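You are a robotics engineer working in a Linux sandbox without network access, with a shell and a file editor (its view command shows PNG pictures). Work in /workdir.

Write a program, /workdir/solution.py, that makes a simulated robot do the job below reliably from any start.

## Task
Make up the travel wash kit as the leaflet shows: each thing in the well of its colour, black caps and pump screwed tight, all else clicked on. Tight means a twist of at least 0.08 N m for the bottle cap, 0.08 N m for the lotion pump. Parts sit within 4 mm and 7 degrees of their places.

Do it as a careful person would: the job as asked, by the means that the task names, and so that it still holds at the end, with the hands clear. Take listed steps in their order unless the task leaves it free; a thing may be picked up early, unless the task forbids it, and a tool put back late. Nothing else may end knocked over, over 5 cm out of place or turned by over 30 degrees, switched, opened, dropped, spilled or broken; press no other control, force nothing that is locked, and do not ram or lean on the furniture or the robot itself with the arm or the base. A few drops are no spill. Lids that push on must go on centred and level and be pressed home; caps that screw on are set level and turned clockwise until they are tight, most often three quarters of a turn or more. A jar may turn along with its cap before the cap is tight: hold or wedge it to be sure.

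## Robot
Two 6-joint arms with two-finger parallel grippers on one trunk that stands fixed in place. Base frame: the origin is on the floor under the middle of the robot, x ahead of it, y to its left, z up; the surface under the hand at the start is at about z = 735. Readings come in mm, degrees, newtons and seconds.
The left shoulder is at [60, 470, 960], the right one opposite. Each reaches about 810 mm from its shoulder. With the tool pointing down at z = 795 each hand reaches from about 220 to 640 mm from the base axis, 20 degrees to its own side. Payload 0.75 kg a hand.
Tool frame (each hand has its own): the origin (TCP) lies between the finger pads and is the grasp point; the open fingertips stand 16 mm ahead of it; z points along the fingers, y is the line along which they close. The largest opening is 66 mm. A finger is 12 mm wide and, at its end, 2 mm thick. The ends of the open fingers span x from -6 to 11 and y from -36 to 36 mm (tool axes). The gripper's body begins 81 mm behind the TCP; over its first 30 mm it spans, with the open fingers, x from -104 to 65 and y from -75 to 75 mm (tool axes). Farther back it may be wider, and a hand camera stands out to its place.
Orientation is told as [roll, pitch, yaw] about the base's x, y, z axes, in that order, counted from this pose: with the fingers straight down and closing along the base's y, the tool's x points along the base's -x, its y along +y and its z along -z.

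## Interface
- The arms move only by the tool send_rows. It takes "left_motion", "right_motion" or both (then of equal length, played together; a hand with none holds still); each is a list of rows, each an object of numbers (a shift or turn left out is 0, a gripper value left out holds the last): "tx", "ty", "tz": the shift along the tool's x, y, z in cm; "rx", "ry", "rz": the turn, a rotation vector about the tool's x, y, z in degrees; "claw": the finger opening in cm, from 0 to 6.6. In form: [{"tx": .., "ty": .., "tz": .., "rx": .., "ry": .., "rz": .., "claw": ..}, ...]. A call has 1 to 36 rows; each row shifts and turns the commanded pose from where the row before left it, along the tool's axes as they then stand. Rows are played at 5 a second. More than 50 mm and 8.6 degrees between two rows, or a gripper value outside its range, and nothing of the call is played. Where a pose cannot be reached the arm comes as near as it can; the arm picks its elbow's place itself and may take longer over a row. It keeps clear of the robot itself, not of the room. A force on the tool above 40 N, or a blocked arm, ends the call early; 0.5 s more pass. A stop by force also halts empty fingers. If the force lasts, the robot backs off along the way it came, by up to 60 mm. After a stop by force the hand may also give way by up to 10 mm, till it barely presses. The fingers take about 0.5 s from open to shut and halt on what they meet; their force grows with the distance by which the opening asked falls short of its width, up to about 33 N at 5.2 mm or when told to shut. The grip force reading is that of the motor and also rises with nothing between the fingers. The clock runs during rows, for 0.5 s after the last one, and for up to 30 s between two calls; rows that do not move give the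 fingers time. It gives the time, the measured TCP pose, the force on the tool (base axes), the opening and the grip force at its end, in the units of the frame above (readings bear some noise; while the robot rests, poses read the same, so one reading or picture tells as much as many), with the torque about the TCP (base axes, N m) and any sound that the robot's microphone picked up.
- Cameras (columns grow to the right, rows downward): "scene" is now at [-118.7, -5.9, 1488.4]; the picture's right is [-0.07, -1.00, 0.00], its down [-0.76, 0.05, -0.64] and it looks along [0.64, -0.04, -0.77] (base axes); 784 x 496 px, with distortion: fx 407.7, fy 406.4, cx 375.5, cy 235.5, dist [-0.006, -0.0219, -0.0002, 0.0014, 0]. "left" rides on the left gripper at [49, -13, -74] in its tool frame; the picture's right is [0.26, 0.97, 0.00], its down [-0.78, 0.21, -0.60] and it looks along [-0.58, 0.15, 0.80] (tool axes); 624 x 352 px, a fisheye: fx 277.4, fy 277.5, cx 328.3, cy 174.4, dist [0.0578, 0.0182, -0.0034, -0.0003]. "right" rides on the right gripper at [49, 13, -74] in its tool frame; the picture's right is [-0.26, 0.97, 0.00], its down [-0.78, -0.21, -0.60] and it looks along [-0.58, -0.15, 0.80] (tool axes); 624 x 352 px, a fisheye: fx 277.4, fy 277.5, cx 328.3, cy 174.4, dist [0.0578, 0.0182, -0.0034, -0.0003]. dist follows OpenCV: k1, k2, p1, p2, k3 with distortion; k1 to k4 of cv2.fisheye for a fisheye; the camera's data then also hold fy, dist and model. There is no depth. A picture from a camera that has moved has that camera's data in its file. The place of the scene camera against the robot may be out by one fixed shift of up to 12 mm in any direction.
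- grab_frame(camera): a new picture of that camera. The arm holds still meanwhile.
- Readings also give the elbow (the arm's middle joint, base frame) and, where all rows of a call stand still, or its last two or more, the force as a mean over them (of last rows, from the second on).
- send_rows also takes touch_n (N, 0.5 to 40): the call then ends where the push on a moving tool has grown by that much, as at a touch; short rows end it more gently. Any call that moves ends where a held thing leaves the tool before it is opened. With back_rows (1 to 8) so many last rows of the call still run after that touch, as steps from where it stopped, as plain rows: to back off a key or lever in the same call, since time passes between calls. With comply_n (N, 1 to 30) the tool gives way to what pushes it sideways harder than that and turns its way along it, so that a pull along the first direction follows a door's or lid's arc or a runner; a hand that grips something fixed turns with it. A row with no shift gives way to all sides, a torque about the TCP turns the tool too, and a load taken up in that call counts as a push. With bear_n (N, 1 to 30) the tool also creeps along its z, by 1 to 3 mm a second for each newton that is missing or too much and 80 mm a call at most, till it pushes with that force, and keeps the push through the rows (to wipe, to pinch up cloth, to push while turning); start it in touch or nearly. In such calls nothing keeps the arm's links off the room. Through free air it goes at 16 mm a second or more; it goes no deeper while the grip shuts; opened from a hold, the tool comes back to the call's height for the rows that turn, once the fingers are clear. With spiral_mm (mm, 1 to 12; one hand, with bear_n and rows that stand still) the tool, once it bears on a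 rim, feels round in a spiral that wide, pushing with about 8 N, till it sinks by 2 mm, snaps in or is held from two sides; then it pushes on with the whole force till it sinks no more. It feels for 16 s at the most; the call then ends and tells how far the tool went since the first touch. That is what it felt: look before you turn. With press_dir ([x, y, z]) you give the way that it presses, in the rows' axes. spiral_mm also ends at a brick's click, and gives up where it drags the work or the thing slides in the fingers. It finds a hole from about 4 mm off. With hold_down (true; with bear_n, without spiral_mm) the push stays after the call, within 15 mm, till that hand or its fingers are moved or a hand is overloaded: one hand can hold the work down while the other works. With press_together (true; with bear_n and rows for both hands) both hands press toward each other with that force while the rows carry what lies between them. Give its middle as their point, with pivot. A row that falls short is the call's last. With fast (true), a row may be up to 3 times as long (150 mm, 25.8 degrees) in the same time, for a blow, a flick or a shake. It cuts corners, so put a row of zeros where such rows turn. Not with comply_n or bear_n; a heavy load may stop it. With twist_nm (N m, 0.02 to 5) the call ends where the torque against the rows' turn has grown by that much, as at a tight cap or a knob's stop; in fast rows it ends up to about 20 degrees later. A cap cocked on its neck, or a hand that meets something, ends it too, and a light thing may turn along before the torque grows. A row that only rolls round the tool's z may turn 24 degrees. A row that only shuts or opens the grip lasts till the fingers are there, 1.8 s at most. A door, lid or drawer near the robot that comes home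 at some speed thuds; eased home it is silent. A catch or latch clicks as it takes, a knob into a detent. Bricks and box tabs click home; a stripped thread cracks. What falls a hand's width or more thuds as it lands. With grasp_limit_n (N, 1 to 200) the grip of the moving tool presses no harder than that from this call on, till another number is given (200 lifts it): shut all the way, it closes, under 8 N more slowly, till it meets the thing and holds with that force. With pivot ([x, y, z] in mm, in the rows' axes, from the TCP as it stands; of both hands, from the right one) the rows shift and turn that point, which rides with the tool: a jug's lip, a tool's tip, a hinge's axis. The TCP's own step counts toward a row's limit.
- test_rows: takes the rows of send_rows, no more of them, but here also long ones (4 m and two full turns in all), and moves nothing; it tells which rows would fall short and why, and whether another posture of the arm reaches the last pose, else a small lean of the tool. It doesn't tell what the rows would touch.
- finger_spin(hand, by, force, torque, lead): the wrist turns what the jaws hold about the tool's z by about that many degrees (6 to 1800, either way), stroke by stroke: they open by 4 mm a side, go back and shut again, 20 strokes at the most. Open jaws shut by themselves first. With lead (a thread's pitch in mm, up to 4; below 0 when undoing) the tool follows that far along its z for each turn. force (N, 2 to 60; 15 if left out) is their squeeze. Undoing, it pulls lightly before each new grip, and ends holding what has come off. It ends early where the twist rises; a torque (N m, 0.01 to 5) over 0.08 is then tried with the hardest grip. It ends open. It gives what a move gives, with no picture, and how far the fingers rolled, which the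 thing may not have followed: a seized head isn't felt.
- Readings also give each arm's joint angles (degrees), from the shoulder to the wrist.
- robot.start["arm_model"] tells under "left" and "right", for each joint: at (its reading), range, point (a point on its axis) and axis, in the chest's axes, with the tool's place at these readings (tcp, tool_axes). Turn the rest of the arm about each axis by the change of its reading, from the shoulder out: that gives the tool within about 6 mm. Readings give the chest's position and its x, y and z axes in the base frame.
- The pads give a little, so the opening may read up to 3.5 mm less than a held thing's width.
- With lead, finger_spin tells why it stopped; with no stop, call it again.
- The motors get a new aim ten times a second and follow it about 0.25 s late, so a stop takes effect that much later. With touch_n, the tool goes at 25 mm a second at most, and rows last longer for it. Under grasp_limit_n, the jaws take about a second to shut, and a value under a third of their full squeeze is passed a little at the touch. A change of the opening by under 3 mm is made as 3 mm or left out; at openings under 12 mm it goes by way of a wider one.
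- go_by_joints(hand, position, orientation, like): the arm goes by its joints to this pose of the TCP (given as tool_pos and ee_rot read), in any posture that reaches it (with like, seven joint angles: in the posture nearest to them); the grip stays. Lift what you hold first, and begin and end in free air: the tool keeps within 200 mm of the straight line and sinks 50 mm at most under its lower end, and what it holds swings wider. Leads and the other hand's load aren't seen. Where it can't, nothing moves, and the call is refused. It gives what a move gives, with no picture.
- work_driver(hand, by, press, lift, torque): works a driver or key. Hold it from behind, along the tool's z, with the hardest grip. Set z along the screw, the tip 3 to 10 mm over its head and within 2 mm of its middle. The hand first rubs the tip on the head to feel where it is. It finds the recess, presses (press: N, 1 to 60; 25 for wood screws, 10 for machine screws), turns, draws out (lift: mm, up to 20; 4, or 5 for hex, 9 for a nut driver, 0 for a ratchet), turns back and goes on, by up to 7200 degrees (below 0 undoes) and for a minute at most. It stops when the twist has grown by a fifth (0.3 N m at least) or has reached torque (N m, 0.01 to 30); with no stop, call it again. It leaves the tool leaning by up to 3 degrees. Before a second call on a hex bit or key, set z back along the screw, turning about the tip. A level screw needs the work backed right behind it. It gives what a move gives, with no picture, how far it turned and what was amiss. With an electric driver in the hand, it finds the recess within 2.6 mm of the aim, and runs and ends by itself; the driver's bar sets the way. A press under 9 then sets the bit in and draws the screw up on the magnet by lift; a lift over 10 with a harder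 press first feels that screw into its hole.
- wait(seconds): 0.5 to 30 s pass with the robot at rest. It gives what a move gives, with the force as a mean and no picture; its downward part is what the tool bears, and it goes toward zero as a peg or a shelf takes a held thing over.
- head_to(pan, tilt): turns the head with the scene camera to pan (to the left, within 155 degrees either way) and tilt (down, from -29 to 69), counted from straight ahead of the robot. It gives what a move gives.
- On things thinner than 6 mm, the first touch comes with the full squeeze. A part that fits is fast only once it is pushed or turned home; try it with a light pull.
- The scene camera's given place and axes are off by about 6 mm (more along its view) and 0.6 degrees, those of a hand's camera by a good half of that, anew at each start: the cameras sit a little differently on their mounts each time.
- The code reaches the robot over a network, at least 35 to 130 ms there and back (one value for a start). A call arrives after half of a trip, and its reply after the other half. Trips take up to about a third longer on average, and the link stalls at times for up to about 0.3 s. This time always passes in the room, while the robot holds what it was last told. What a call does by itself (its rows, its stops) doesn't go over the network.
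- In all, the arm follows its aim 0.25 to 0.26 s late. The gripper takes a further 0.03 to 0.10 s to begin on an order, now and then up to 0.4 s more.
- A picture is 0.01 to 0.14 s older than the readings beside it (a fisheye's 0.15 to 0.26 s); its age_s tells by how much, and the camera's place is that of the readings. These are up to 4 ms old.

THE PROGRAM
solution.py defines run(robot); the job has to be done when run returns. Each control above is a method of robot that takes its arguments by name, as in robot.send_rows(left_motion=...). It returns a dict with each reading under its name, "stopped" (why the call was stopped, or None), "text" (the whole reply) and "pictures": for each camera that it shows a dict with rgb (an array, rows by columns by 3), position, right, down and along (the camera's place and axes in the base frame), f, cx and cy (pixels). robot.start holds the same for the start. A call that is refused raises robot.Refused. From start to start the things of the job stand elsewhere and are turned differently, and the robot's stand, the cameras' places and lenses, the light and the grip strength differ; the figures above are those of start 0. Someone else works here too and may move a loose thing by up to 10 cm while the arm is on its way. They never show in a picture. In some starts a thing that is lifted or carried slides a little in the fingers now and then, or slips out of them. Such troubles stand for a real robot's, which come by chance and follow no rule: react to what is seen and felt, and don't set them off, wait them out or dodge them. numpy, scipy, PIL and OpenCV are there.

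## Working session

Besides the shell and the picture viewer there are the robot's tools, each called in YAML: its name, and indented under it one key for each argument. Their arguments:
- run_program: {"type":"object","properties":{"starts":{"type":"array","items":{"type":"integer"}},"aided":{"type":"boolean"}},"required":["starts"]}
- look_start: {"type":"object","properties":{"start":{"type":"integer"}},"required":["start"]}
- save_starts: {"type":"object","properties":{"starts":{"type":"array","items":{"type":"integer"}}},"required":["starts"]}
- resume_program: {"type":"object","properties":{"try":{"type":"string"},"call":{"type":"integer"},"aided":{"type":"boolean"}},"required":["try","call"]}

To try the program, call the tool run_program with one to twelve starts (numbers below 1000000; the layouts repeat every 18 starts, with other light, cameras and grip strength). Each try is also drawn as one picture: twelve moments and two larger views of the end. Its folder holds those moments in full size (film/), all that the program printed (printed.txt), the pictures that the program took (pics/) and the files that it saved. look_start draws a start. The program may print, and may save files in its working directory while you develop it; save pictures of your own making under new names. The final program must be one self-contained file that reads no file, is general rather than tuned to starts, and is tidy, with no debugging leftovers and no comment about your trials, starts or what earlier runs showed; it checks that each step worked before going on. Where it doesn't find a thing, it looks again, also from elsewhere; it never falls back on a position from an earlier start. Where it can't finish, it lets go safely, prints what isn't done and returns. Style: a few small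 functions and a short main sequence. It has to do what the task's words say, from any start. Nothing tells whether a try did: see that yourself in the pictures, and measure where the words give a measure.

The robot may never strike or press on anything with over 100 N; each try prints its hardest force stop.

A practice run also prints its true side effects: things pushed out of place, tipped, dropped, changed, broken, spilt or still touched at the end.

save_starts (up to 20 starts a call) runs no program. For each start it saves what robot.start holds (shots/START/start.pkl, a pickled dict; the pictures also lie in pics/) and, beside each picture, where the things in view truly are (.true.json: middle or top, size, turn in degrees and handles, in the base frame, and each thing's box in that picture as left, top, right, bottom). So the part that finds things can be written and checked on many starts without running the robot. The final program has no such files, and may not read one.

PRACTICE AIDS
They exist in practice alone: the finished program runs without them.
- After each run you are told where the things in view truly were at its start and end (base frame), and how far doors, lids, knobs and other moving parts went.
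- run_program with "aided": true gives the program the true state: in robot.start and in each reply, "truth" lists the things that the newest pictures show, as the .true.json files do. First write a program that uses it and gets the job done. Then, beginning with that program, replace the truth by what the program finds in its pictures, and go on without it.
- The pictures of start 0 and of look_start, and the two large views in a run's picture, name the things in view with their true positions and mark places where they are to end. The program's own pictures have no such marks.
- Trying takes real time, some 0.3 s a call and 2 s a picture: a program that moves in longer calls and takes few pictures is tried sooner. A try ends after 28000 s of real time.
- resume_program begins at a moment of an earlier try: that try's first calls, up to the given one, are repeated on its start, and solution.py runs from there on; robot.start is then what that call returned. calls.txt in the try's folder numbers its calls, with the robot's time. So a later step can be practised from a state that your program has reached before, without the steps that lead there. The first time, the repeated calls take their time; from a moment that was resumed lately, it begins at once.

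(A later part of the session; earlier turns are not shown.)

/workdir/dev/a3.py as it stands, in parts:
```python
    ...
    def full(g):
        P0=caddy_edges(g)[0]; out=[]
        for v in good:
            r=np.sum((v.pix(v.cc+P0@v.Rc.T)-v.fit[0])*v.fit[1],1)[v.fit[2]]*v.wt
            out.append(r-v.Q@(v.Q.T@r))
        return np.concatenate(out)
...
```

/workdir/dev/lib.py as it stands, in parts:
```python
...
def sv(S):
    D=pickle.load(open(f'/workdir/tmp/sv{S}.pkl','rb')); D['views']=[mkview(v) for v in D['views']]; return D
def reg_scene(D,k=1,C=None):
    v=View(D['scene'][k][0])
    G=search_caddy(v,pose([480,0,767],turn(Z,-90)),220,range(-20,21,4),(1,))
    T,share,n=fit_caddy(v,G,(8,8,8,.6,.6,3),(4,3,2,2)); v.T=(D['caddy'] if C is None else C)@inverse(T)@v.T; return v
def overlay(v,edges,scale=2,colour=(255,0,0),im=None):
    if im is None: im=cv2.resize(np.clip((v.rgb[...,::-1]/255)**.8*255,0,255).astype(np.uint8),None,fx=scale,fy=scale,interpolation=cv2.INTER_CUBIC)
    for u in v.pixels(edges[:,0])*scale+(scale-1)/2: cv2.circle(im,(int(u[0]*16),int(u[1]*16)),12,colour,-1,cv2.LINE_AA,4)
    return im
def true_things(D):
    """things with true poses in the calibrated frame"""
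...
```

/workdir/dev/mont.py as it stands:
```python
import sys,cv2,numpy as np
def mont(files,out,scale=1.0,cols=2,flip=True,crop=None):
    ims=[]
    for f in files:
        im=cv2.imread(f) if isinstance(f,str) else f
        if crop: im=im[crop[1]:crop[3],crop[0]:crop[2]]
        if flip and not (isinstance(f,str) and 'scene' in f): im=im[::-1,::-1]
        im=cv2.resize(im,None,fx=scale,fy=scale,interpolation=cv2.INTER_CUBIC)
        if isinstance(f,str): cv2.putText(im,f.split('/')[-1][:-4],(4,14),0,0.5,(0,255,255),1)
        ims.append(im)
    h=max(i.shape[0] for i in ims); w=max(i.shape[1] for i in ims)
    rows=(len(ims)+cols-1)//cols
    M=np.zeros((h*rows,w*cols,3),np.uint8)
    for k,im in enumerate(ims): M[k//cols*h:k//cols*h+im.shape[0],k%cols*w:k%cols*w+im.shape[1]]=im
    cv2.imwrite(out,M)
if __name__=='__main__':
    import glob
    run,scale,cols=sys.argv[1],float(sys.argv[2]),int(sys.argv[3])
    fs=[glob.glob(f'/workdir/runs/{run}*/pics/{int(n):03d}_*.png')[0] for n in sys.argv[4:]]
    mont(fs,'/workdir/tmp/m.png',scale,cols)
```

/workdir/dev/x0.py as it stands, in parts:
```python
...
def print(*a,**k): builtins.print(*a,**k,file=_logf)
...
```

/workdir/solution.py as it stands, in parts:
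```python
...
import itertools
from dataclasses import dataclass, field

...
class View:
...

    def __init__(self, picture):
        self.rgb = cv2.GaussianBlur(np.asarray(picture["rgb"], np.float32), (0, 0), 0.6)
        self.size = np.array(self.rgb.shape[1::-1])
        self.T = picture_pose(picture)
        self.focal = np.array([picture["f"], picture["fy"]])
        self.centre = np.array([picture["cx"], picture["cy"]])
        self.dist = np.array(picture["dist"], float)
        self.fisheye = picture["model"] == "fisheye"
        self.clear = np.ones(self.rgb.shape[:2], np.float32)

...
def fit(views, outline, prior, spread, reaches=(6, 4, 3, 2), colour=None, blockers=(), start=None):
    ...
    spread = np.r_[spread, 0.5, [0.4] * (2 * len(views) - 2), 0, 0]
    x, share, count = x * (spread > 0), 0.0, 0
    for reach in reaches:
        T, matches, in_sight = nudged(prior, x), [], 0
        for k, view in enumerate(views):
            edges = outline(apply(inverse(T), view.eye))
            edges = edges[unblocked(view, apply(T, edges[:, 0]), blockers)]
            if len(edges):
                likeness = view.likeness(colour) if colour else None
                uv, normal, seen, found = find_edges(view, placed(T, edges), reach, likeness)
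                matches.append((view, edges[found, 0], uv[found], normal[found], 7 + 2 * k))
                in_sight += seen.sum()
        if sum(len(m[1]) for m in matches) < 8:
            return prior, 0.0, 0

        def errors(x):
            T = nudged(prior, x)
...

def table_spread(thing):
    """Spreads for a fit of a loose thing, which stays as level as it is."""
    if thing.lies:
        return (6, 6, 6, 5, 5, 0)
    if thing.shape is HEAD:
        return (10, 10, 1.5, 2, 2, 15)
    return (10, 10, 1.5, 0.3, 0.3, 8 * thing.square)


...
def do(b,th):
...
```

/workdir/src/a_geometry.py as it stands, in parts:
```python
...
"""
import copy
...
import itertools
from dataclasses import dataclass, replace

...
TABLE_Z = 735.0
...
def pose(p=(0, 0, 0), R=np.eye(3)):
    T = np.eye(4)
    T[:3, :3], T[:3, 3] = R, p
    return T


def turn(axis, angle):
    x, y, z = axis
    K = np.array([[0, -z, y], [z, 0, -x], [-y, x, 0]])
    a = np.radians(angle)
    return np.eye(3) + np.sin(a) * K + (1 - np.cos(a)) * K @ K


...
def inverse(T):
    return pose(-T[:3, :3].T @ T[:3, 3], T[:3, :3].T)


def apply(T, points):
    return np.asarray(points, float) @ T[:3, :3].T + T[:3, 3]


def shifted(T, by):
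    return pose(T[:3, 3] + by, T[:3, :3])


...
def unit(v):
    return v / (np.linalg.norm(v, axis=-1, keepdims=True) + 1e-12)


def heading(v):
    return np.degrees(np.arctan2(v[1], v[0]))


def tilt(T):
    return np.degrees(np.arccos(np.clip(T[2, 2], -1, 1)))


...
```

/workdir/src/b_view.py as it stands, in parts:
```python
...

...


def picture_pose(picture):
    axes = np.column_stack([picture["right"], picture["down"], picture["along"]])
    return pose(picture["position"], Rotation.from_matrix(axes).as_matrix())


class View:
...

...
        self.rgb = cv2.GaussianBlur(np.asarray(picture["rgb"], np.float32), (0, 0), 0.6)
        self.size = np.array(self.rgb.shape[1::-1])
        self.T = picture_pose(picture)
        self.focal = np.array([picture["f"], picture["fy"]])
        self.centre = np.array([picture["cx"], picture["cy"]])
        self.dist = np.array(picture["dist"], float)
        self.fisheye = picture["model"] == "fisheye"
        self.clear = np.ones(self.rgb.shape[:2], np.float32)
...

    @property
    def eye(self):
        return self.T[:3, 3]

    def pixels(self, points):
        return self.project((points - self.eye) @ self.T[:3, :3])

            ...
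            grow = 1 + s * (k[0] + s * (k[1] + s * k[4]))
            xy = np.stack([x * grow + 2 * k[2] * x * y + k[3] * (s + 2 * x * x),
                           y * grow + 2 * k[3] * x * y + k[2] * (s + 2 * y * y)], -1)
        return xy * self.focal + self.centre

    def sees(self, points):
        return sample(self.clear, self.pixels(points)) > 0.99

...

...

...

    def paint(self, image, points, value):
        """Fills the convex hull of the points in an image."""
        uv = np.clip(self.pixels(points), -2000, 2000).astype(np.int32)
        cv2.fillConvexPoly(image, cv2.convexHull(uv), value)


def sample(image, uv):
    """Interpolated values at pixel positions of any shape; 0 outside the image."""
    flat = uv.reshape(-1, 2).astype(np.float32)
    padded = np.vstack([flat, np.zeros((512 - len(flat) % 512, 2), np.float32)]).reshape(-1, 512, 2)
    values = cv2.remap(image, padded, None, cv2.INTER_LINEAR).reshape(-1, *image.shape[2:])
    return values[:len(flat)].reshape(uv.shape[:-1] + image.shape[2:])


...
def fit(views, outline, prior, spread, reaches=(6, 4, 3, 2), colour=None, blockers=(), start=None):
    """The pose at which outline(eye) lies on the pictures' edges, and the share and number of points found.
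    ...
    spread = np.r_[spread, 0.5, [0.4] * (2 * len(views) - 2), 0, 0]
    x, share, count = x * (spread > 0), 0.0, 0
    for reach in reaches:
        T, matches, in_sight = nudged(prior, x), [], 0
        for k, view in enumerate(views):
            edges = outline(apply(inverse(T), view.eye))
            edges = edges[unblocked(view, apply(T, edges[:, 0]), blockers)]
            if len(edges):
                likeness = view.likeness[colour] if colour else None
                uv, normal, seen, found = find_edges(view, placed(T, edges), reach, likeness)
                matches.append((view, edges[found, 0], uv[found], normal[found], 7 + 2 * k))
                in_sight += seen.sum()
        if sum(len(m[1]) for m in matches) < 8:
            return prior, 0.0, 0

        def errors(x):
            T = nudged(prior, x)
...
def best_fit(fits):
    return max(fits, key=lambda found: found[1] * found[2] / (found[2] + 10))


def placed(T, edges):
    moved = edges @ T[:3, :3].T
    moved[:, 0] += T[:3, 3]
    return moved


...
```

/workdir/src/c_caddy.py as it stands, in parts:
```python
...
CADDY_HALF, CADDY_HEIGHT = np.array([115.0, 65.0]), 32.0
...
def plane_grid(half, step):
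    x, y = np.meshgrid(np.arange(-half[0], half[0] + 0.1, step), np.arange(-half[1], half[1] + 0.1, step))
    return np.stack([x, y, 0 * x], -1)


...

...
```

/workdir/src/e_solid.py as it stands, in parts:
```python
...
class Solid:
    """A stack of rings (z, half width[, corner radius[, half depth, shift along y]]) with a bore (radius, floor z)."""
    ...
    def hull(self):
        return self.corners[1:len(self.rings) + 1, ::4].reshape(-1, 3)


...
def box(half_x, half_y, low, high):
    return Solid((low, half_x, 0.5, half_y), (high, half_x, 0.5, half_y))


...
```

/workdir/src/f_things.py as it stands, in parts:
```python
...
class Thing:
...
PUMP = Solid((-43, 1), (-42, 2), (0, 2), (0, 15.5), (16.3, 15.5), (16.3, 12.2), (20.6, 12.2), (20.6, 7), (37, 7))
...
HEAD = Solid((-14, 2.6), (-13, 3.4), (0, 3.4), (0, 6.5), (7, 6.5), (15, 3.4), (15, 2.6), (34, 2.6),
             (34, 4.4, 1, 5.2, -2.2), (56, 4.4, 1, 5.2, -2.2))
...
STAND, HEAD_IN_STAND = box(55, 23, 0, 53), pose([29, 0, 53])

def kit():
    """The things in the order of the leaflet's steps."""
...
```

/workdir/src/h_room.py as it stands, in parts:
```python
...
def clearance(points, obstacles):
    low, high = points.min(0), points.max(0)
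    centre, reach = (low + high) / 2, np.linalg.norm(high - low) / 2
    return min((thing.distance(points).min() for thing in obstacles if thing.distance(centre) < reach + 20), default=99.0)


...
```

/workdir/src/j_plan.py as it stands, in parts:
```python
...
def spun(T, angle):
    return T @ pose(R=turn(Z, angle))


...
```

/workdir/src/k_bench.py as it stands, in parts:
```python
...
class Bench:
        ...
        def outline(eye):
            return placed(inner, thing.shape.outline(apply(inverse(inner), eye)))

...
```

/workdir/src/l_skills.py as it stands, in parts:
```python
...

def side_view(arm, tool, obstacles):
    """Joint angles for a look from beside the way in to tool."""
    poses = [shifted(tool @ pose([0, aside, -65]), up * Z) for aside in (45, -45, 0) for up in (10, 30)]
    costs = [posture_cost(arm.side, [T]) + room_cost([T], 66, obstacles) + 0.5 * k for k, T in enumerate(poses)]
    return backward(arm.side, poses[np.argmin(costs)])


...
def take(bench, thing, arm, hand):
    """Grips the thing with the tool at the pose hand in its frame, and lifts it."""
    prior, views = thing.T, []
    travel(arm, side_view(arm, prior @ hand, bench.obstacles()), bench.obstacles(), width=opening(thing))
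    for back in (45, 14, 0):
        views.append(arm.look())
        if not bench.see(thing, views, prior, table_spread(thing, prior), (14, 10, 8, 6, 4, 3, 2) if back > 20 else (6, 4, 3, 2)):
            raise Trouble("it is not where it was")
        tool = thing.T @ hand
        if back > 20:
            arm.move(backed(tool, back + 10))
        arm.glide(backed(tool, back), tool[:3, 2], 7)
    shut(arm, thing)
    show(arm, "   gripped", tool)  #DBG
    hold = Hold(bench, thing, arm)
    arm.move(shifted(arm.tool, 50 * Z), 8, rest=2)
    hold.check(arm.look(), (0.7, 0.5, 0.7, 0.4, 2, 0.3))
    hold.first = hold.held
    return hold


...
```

View /workdir/tmp/m.png

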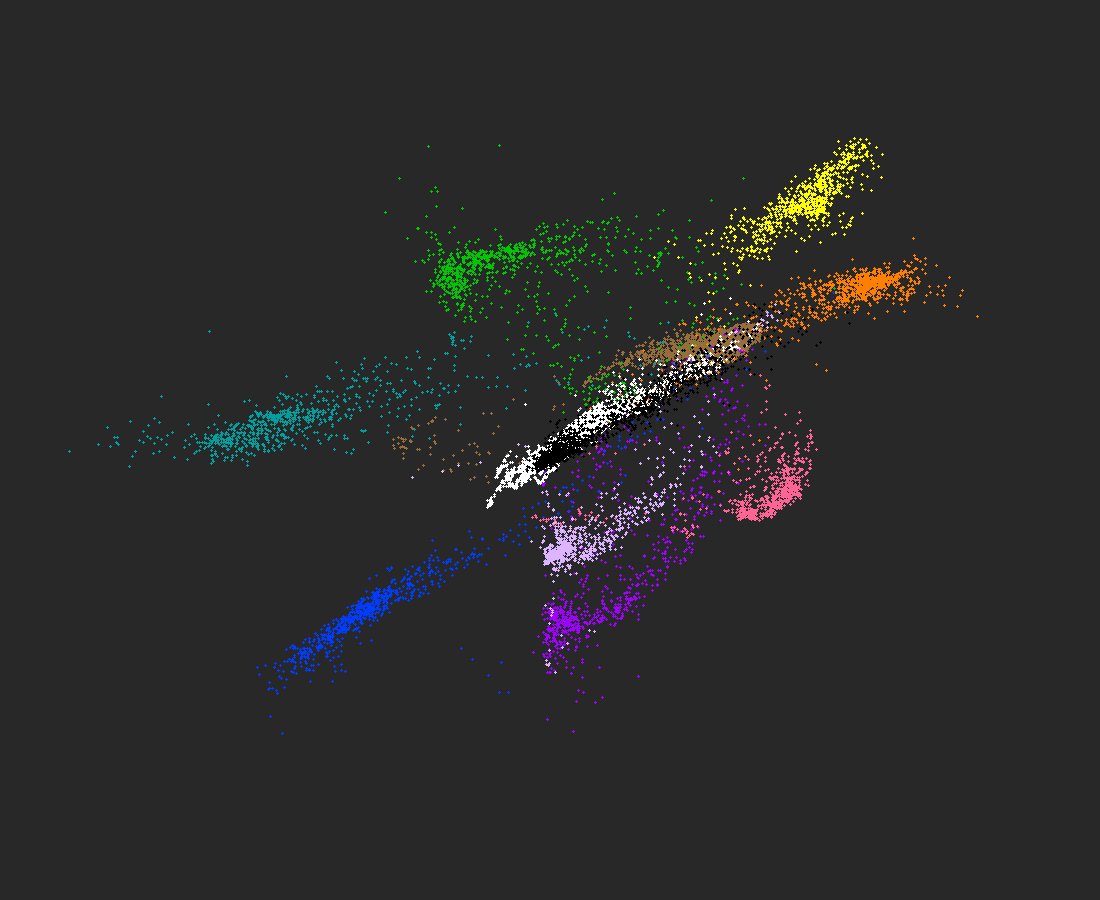

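```bash
cd /workdir
python3 - <<'E'
s=open('src/b_view.py').read()
s=s.replace('''def picture_pose(picture):''','''HUES = {  # toward red and toward yellow-green, against the caddy's grey
    "wood": (0.29, 0.19), "beige": (0.16, 0.2), "grey": (0.02, 0.02), "green": (-0.15, 0.33), "orange": (0.58, 0.3),
    "purple": (0.04, -0.32), "yellow": (0.48, 0.46), "blue": (-0.33, -0.28), "teal": (-0.5, 0.05), "pink": (0.41, -0.08),
    "lilac": (0.03, -0.18), "mint": (-0.25, 0.02)}


def picture_pose(picture):''')
s=s.replace('''    def __init__(self, picture):
''','''    def __init__(self, picture, grey=(1, 1, 1)):
''')
s=s.replace('''        self.clear = np.ones(self.rgb.shape[:2], np.float32)
''','''        self.clear = np.ones(self.rgb.shape[:2], np.float32)
        self.grey = grey
''',1)
s=s.replace('''    def paint(self, image''','''    @functools.cached_property
    def likeness(self):
        """For each colour, a map of how much the pixels look like it."""
        rgb = (self.rgb / self.grey * np.mean(self.grey) + 6).astype(np.float32)
        r, g, b = cv2.split(rgb / rgb.max(2, keepdims=True))
        near = {name: np.exp(-((r - (g + b) / 2 - u) ** 2 + (0.866 * (g - b) - v) ** 2) / 0.015) for name, (u, v) in HUES.items()}
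        total = sum(near.values()) + 1e-4
        maps = {name: value / total for name, value in near.items()}
        light, wood = rgb.mean(2), (maps["wood"] + maps["beige"]) * self.clear + 1e-6

        def around(image):
            return cv2.GaussianBlur(image, (0, 0), 9) + 0.1 * cv2.GaussianBlur(image, (0, 0), 30)

        ratio = light * around(wood) / around(wood * light)
        return maps | {"white": maps["grey"] * np.clip(3 * ratio - 1.5, 0, 1), "black": maps["grey"] * np.clip(2.4 - 3 * ratio, 0, 1)}

    def paint(self, image''')
s=s.replace("view.likeness(colour) if colour","view.likeness[colour] if colour")
open('src/b_view.py','w').write(s)
s=open('src/a_geometry.py').read()
s=s.replace("import copy\n","import copy\nimport functools\n").replace("dataclass, field","dataclass, replace")
open('src/a_geometry.py','w').write(s)
s=open('src/c_caddy.py').read()
s+='''

def caddy_grey(view, caddy):
    """The colour that the camera gives to the caddy's grey top."""
    points = apply(caddy, plane_grid(CADDY_HALF - 5, 4.0))
    return np.median(sample(view.rgb, view.pixels(points))[view.sees(points)], 0)
'''
open('src/c_caddy.py','w').write(s)
E
cat > src/f_tsearch.py <<'E'
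# ---------------------------------------------------------------- finding things on the table

CELL = 4.0
TABLE = plane_grid((300, 540), CELL) + [500, 50, 0]


def resting_poses(thing, lying):
    """The ways in which the thing may rest with its middle over the origin."""
    shape = thing.shape
    if lying:
        return [pose((TABLE_Z + shape.radius) * Z, turn(Z, yaw) @ turn(Y, 90)) @ pose(-Z * (shape.low + shape.high) / 2)
                for yaw in range(0, 360, 15)]
    return [pose(TABLE_Z * Z + Z * HEAD_IN_STAND[2, 3] * (shape is HEAD))]


def table_slice(view, z, known):
    """The pixels of the table's cells at the height z, and whether they are in sight past the known things."""
    uv = view.pixels(TABLE + z * Z)
    seen = sample(view.clear, uv)
    for thing in known:
        points = apply(thing.T, thing.shape.hull())
        if points[:, 2].max() > z:
            heights = np.clip(points[:, 2:], z, view.eye[2] - 30)
            shadow = view.eye + (points - view.eye) * (view.eye[2] - z) / (view.eye[2] - heights)
            cv2.fillConvexPoly(seen, cv2.convexHull(((shadow - TABLE[0, 0])[:, :2] / CELL + 0.5).astype(np.int32)), 0)
    return uv, seen


def match_maps(thing, poses, views, known):
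    """For each pose and cell: how much of the thing's colour lies inside its shape and how little round it."""
    T, near = poses[0], plane_grid((52, 52), CELL)
    levels = [T[2, 3]] if tilt(T) > 45 else T[2, 3] + thing.shape.high * np.array([0.15, 0.5, 0.8])
    total, weight = np.zeros((2, len(poses), *TABLE.shape[:2]), np.float32)
    for view, z in itertools.product(views, levels):
        uv, seen = table_slice(view, z, known)
        colour = sample(view.likeness[thing.colour], uv) * seen
        sharp = np.minimum(1.5 * view.focal[0] / np.linalg.norm(TABLE + z * Z - view.eye, axis=2), 1)
        for k, T in enumerate(poses):
            distance = thing.shape.distance(apply(inverse(T), near + z * Z))
            inside, ring = (w / w.sum() for w in (np.clip(0.5 - distance / CELL, 0, 1), 1.0 * (abs(distance - 7) < 4)))
            (a, a_seen), (b, b_seen) = ([cv2.filter2D(m, -1, w) for m in (colour, seen)] for w in (inside, ring))
            total[k] += sharp * a_seen * cv2.dilate(a - a_seen * b / (b_seen + 0.01), np.ones((3, 3)))
            weight[k] += sharp * a_seen ** 2
    return total / (weight + 0.15 * len(levels))


def candidates(thing, poses, views, known, n):
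    """The n poses that match best, some way apart, and how well they do."""
    maps = match_maps(thing, poses, views, known)
    best = cv2.GaussianBlur(maps.max(0), (0, 0), 0.8)
    while n and best.max() > 0.12:
        cell = np.unravel_index(best.argmax(), best.shape)
        T, match = shifted(poses[maps[:, cell[0], cell[1]].argmax()], TABLE[cell]), best[cell]
        best[np.linalg.norm(TABLE - TABLE[cell], axis=2) < 25] = 0
        if clearance(apply(T, thing.shape.hull()), known) > -8:
            n -= 1
            yield T, match


def table_spread(thing, T):
    """How far a loose thing may be from the pose T; it stays as level as it is."""
    if tilt(T) > 45:
        return (8, 8, 8, 6, 6, 0) if abs(T[2, 0]) < 0.9 else (1.5, 8, 8, 8, 1, 0)
    return (8, 8, 1.5, 1, 1, 20) if thing.shape is HEAD else (8, 8, 1.5, 0.3, 0.3, 12 * thing.square)


def outline_match(thing, T, views, known):
    """The pose near T that fits the edges in the best of the views, and how well it does."""
    fits = [(T, 0.0, 0)]
    points = apply(T, thing.shape.hull())
    for view in sorted(views, key=lambda v: np.linalg.norm(v.eye - T[:3, 3]) / v.focal[0] / (v.sees(points).mean() ** 3 + 1e-3))[:3]:
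        for yaw in range(0, 360 if thing.shape is HEAD else 90 if thing.square else 1, 23):
            fits.append(fit([view], thing.shape.outline, spun(T, yaw), table_spread(thing, T), (8, 5, 3, 2), thing.colour, known))
    return best_fit(fits)


def labels_along_y(thing, T, views):
    """T turned so that a bottle's labels are on its y faces."""
    def plainness(T):
        values = [0.5]
        for view, side in itertools.product(views, (1, -1)):
            face = apply(T, [(x, side * 17, z) for x in (-6, 0, 6) for z in (20, 30, 40)])
            if unit(view.eye - face[4]) @ T[:3, 1] * side > 0.25:
                values += list(sample(view.likeness[thing.colour], view.pixels(face))[view.sees(face)])
        return np.mean(values)

    return min((T, spun(T, 90)), key=plainness)


def search(thing, views, known, lying=False):
    """Where the views show the thing on the table, apart from the known things; None if nowhere."""
    found = [(match + share * count / (count + 10), T, match, share, count)
             for rough, match in candidates(thing, resting_poses(thing, lying), views, known, 4)
             for T, share, count in [outline_match(thing, rough, views, known)]]
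    search.found = sorted(found, key=lambda f: -f[0])  #DBG
    score, T = max(found, key=lambda f: f[0], default=(0, None))[:2]
    return None if score < 0.9 else labels_along_y(thing, T, views) if thing.square else T


def search_leaflets(view, caddy):
    """This kit's leaflet behind the caddy, the one to the left of it, and the wall behind both."""
    board, best = np.pad(np.full((60, 84), 1 / 60 / 84, np.float32), 3, constant_values=-1 / 900), (-np.inf,)
    paper = view.likeness["grey"] * np.minimum(view.rgb.mean(2) / np.mean(view.grey), 1)
    for x in caddy[0, 3] + np.arange(55, 170, 4):
        sheet = apply(pose([x, 0, TABLE_Z], turn(Y, -60)), plane_grid((162.5, 1100), 5.0) + 150 * X).swapaxes(0, 1)
        match = cv2.matchTemplate(sample(paper, view.pixels(sheet)), board, cv2.TM_CCORR)[0]
        y = 5.0 * np.arange(len(match)) - 877.5
        own = (match * (abs(y - caddy[1, 3]) < 200)).argmax()
        best = max(best, (match[own], x, y[own], y[(match - (y < y[own] + 430)).argmax()]))
    _, x, *ys = best
    return [*(Thing("leaflet", LEAFLET, T=pose([x, y, TABLE_Z], turn(Z, -90))) for y in ys),
            Thing("wall", box(100, 2000, 0, 2000), T=pose([x + 295, 0, 0]))]
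E
python3 - <<'E'
s=open('/workdir/src/f_things.py').read()
s=s.replace('''STAND, HEAD_IN_STAND =''','''LEAFLET = Solid((0, 213, 0.5, 98, 96), (259, 213, 0.5, 4, 151))
STAND, HEAD_IN_STAND =''')
open('/workdir/src/f_things.py','w').write(s)
s=open('/workdir/src/l_skills.py').read()
s=s[:s.index('def table_spread')]+s[s.index('def side_view'):]
s=s.replace("table_spread(thing)","table_spread(thing, prior)")
open('/workdir/src/l_skills.py','w').write(s)
E
cat > dev/g1.py <<'E'
import sys,pickle; sys.path.insert(0,'/workdir/dev')
from lib import *
mode=sys.argv[1]
for S in map(int,sys.argv[2:]):
    D=sv(S); true=true_things(D); sc=reg_scene(D); t0=time.time()
    sc.grey=caddy_grey(sc,D['caddy'])
    for k,v in enumerate(D['views']): v.grey=caddy_grey(D['views'][0 if v.side=='left' else 6],D['caddy'])
    views=[sc]+(D['views'][12:] if 'h' in mode else [])
    caddy=Thing('caddy',box(115,65,-32,0),T=D['caddy']); L=search_leaflets(sc,caddy.T); known=[caddy]+L[:2]
    print('==',S,[l.T[:2,3] for l in L[:2]])
    things=kit(); out=[]
    for th in sorted(things,key=lambda t:(t.colour in('white','black'),-t.shape.radius*(t.shape.high-t.shape.low))):
        T=search(th,views,known,lying=th.shape is PUMP or th.colour=='mint'); f=search.found
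        tr=[t for t in true if t.name==th.name and t.T is not None]
        if T is not None: th.T=T; known.append(th)
        def err(T): return min((np.linalg.norm((T-t.T)[:2,3]) for t in tr),default=-1)
        e=err(f[0][1]) if f else -1; yaw=''
        if th.square and T is not None: yaw=round((heading(T[:3,0])-heading(tr[0].T[:3,0])+90)%180-90)
        wrong=[x[0] for x in f if err(x[1])>15] if tr else [x[0] for x in f[1:]]
        bad=T is None or e>8 or (yaw and abs(yaw)>6) or (wrong and f[0][0]-max(wrong)<.25) or f[0][0]<1.1
        if bad or 'v' in mode: print('  ',th.name,'NONE' if T is None else '','err',round(e,1),yaw,'|',*[f"{x[0]:.2f}({x[2]:.2f},{x[3]:.2f},{x[4]})@{x[1][0,3]:.0f},{x[1][1,3]:.0f}" for x in f[:3]])
    print('   t',round(time.time()-t0,1))
    if 'p' in mode:
        ims=[]
        for v in views:
            im=None
            for th in known[1:]: im=overlay(v,placed(th.T,th.shape.outline(apply(inverse(th.T),v.eye))),im=im)
            ims.append(im)
        cv2.imwrite('/workdir/tmp/m.png',ims[0][100:720,100:1300])
E
python3 dev/g1.py hv 18; python3 dev/g1.py h 19 20 21 22
```

```text
== 18 [array([564.49, -62.5 ]), array([564.49, 662.5 ])]
   shampoo bottle  err 6.5 -1 | 1.20(0.46,0.77,172)@384,340 0.72(0.21,0.55,121)@373,333 0.44(0.19,0.29,64)@395,349
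   conditioner bottle  err 2.1 1 | 1.05(0.35,0.74,162)@403,171 0.90(0.20,0.74,163)@403,171 0.67(0.20,0.51,111)@399,165
   lotion bottle  err 0.6 -2 | 1.11(0.37,0.78,172)@348,-46 0.53(0.15,0.42,92)@330,-53
   toothbrush handle  err 3.8  | 1.32(0.64,0.73,139)@257,-304 0.30(0.16,0.18,30)@286,-328 0.24(0.13,0.15,24)@391,-108
   brush cover  err -1  | 1.59(0.77,0.89,110)@371,-268 0.85(0.48,0.45,55)@447,-226 0.75(0.41,0.41,50)@408,-247
   lip balm  err 1.2  | 1.51(0.67,0.92,111)@271,-2 0.60(0.13,0.56,55)@542,-196 0.35(0.13,0.28,34)@388,-147
   day cream pot  err 0.6  | 1.51(0.65,0.92,130)@343,-132 0.78(0.25,0.60,81)@341,-131 0.34(0.14,0.25,34)@365,-140
   night cream pot  err 1.0  | 1.66(0.82,0.90,139)@280,-158 0.32(0.16,0.21,29)@301,-171
   pump cover  err 3.5  | 1.39(0.54,0.96,87)@409,-314 0.64(0.16,0.58,53)@319,501 0.56(0.16,0.49,45)@319,367
   lotion pump  err 4.0  | 1.45(0.60,0.89,192)@303,-335 0.90(0.55,0.40,81)@567,207 0.83(0.55,0.31,74)@591,204
   toothbrush head  err -1  | 1.01(0.32,0.75,101)@290,-342 0.81(0.33,0.52,109)@295,579 0.80(0.30,0.54,111)@376,-109
   bottle cap NONE err 403.8  | 0.59(0.29,0.38,35)@191,541 0.55(0.27,0.36,33)@202,569 0.54(0.24,0.40,30)@195,286
   bottle cap NONE err 403.8  | 0.59(0.29,0.38,35)@191,541 0.55(0.27,0.36,33)@202,569 0.54(0.24,0.40,30)@195,286
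   pot lid  err 4.8  | 1.59(0.68,0.97,148)@584,206 1.46(0.68,0.84,130)@302,272 1.38(0.59,0.85,131)@326,374
   pot lid  err 2.8  | 1.46(0.68,0.84,130)@302,272 1.38(0.59,0.85,131)@326,374 1.32(0.57,0.81,125)@327,510
   bottle nozzle  err 2.0  | 1.44(0.62,0.92,90)@354,114 1.32(0.65,0.74,95)@421,96 1.01(0.46,0.65,62)@341,169
   bottle nozzle  err 5.1  | 1.32(0.65,0.74,95)@421,96 1.01(0.46,0.65,62)@341,169 0.94(0.43,0.58,76)@290,585
   t 13.9
== 19 [array([599.31,  17.5 ]), array([599.31, 672.5 ])]
   lotion bottle  err 4.4 1 | 1.06(0.33,0.78,143)@359,171 0.47(0.15,0.36,79)@336,171 0.39(0.13,0.30,65)@372,184
   toothbrush head  err -1  | 0.94(0.33,0.66,138)@315,555 0.84(0.36,0.53,109)@321,583 0.65(0.33,0.37,64)@335,365
   bottle cap NONE err 3.0  | 0.81(0.25,0.65,60)@511,213 0.60(0.19,0.49,45)@447,196 0.46(0.23,0.32,29)@190,591
   bottle cap NONE err 3.0  | 0.81(0.25,0.65,60)@511,213 0.60(0.19,0.49,45)@447,196 0.46(0.23,0.32,29)@190,591
   pot lid  err 8.2  | 1.50(0.68,0.88,134)@424,336 1.44(0.62,0.88,134)@354,308 1.34(0.55,0.85,131)@362,514
   pot lid  err 7.4  | 1.44(0.62,0.88,134)@354,308 1.34(0.55,0.85,131)@362,514 1.28(0.60,0.74,112)@365,378
   bottle nozzle  err 6.7  | 1.23(0.61,0.71,67)@446,281 1.20(0.46,0.83,75)@594,342 0.99(0.59,0.49,49)@327,586
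   bottle nozzle  err 7.0  | 1.20(0.46,0.83,75)@594,342 0.99(0.59,0.49,49)@327,586 0.74(0.43,0.43,27)@366,458
   t 14.2
== 20 [array([ 565.8, -142.5]), array([565.8, 617.5])]
   lotion bottle  err 7.0 -90 | 0.98(0.30,0.73,149)@453,234 0.34(0.16,0.22,47)@464,248
   pump cover  err 3.5  | 0.99(0.49,0.60,55)@505,-409 0.70(0.15,0.64,56)@324,323 0.66(0.16,0.60,55)@502,-406
   toothbrush head  err -1  | 0.93(0.35,0.66,83)@289,140 0.93(0.34,0.63,127)@436,-366 0.87(0.37,0.54,112)@289,530
   bottle cap NONE err 451.1  | 0.65(0.37,0.36,33)@203,585 0.64(0.28,0.45,41)@199,559 0.38(0.23,0.23,21)@212,-287
   bottle cap NONE err 451.1  | 0.65(0.37,0.36,33)@203,585 0.64(0.28,0.45,41)@199,559 0.38(0.23,0.23,21)@212,-287
   pot lid  err 5.0  | 1.59(0.70,0.95,145)@564,162 1.52(0.71,0.88,133)@344,34 1.46(0.59,0.94,144)@325,389
   pot lid  err 1.9  | 1.52(0.71,0.88,133)@344,34 1.46(0.59,0.94,144)@325,389 1.43(0.58,0.92,132)@325,322
   bottle nozzle  err 4.3  | 1.33(0.65,0.76,93)@411,39 1.13(0.43,0.82,62)@308,149 1.06(0.47,0.66,79)@296,-57
   t 14.1
== 21 [array([603.2,   7.5]), array([603.2, 667.5])]
   shampoo bottle  err 1.3 2 | 1.08(0.47,0.66,139)@539,263 0.85(0.24,0.66,142)@535,261 0.61(0.21,0.44,97)@549,265
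   lotion bottle  err 1.7 0 | 0.98(0.29,0.74,150)@743,270 0.69(0.20,0.54,111)@742,269 0.69(0.20,0.53,114)@738,271
   toothbrush head  err -1  | 1.00(0.38,0.67,131)@528,-281 0.98(0.36,0.70,87)@280,150 0.87(0.33,0.58,122)@312,608
   bottle cap NONE err 1.7  | 0.82(0.22,0.70,64)@324,-138 0.81(0.25,0.65,60)@360,-29 0.62(0.30,0.41,37)@197,547
   bottle cap NONE err 1.7  | 0.82(0.22,0.70,64)@324,-138 0.81(0.25,0.65,60)@360,-29 0.62(0.30,0.41,37)@197,547
   pot lid  err 3.0  | 1.50(0.71,0.85,129)@343,298 1.48(0.70,0.84,128)@296,404 1.36(0.52,0.90,139)@365,563
   pot lid  err 3.7  | 1.48(0.70,0.84,128)@296,404 1.36(0.52,0.90,139)@365,563 1.28(0.51,0.83,124)@365,499
   bottle nozzle  err 1.2  | 1.31(0.60,0.79,95)@404,265 1.15(0.47,0.76,94)@363,-30 0.93(0.45,0.55,68)@327,-146
   t 13.7
== 22 [array([606.04,  17.5 ]), array([606.04, 692.5 ])]
   lotion bottle NONE err 2.6  | 0.84(0.28,0.60,123)@393,200 0.58(0.13,0.50,109)@383,192
   toothbrush head  err -1  | 1.03(0.35,0.78,76)@558,-232 0.89(0.32,0.63,87)@259,302 0.78(0.30,0.52,108)@577,473
   bottle cap NONE err 0.6  | 0.64(0.16,0.57,52)@388,-70 0.41(0.19,0.30,27)@203,541
   bottle cap NONE err 0.6  | 0.64(0.16,0.57,52)@388,-70 0.41(0.19,0.30,27)@203,541
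   pot lid  err 251.8  | 1.34(0.58,0.82,126)@373,560 1.27(0.40,0.94,133)@308,317 1.25(0.53,0.78,118)@373,492
   bottle nozzle  err 1.7  | 1.28(0.40,1.00,74)@292,156 1.09(0.48,0.68,85)@393,-71 1.06(0.48,0.66,82)@316,256
   t 13.4
```

```bash
cd /workdir && cat > tmp/v7.py <<'E'
import sys,pickle; sys.path.insert(0,'/workdir/dev')
from lib import *
rows=[]
for S,dy in ((18,374),(20,322),(22,425),(25,None)):
    D=sv(S); true=true_things(D); sc=reg_scene(D); sc.grey=caddy_grey(sc,D['caddy'])
    for k,v in enumerate(D['views']): v.grey=caddy_grey(D['views'][0 if v.side=='left' else 6],D['caddy'])
    L=search_leaflets(sc,D['caddy']); x0=L[0].T[0,3]; yn=L[1].T[1,3]
    pts=[t.middle for t in true if t.name in('bottle cap','pot lid')]+[true[3].middle]+[np.array([x0-238,yn-290+68*k,740]) for k in (0,1)]
    row=[]
    for p in pts:
        vs=[sc]+sorted([v for v in D['views'][12:] if v.sees(p+np.array([[20,0,0],[-20,0,0],[0,20,0],[0,-20,0],[0,0,0.]])).all()],key=lambda v:np.linalg.norm(v.eye-p))[:1]
        for v in (vs*2)[:2]:
            c=v.pixels(p); r=int(32*v.focal[0]/np.linalg.norm(v.eye-p)); g=np.stack(np.meshgrid(np.linspace(-r,r,110),np.linspace(-r,r,110)),-1)*(1 if v is sc else -1)+c
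            a=sample(v.rgb,g)[...,::-1]; b=np.stack([sample(v.likeness[k],g) for k in ('white','white','black')],-1)*255
            row.append(np.vstack([a,b]).astype(np.uint8))
    rows.append(np.hstack(row))
cv2.imwrite('/workdir/tmp/m.png',np.vstack(rows))
E
python3 tmp/v7.py
```

```text
(no output)
```

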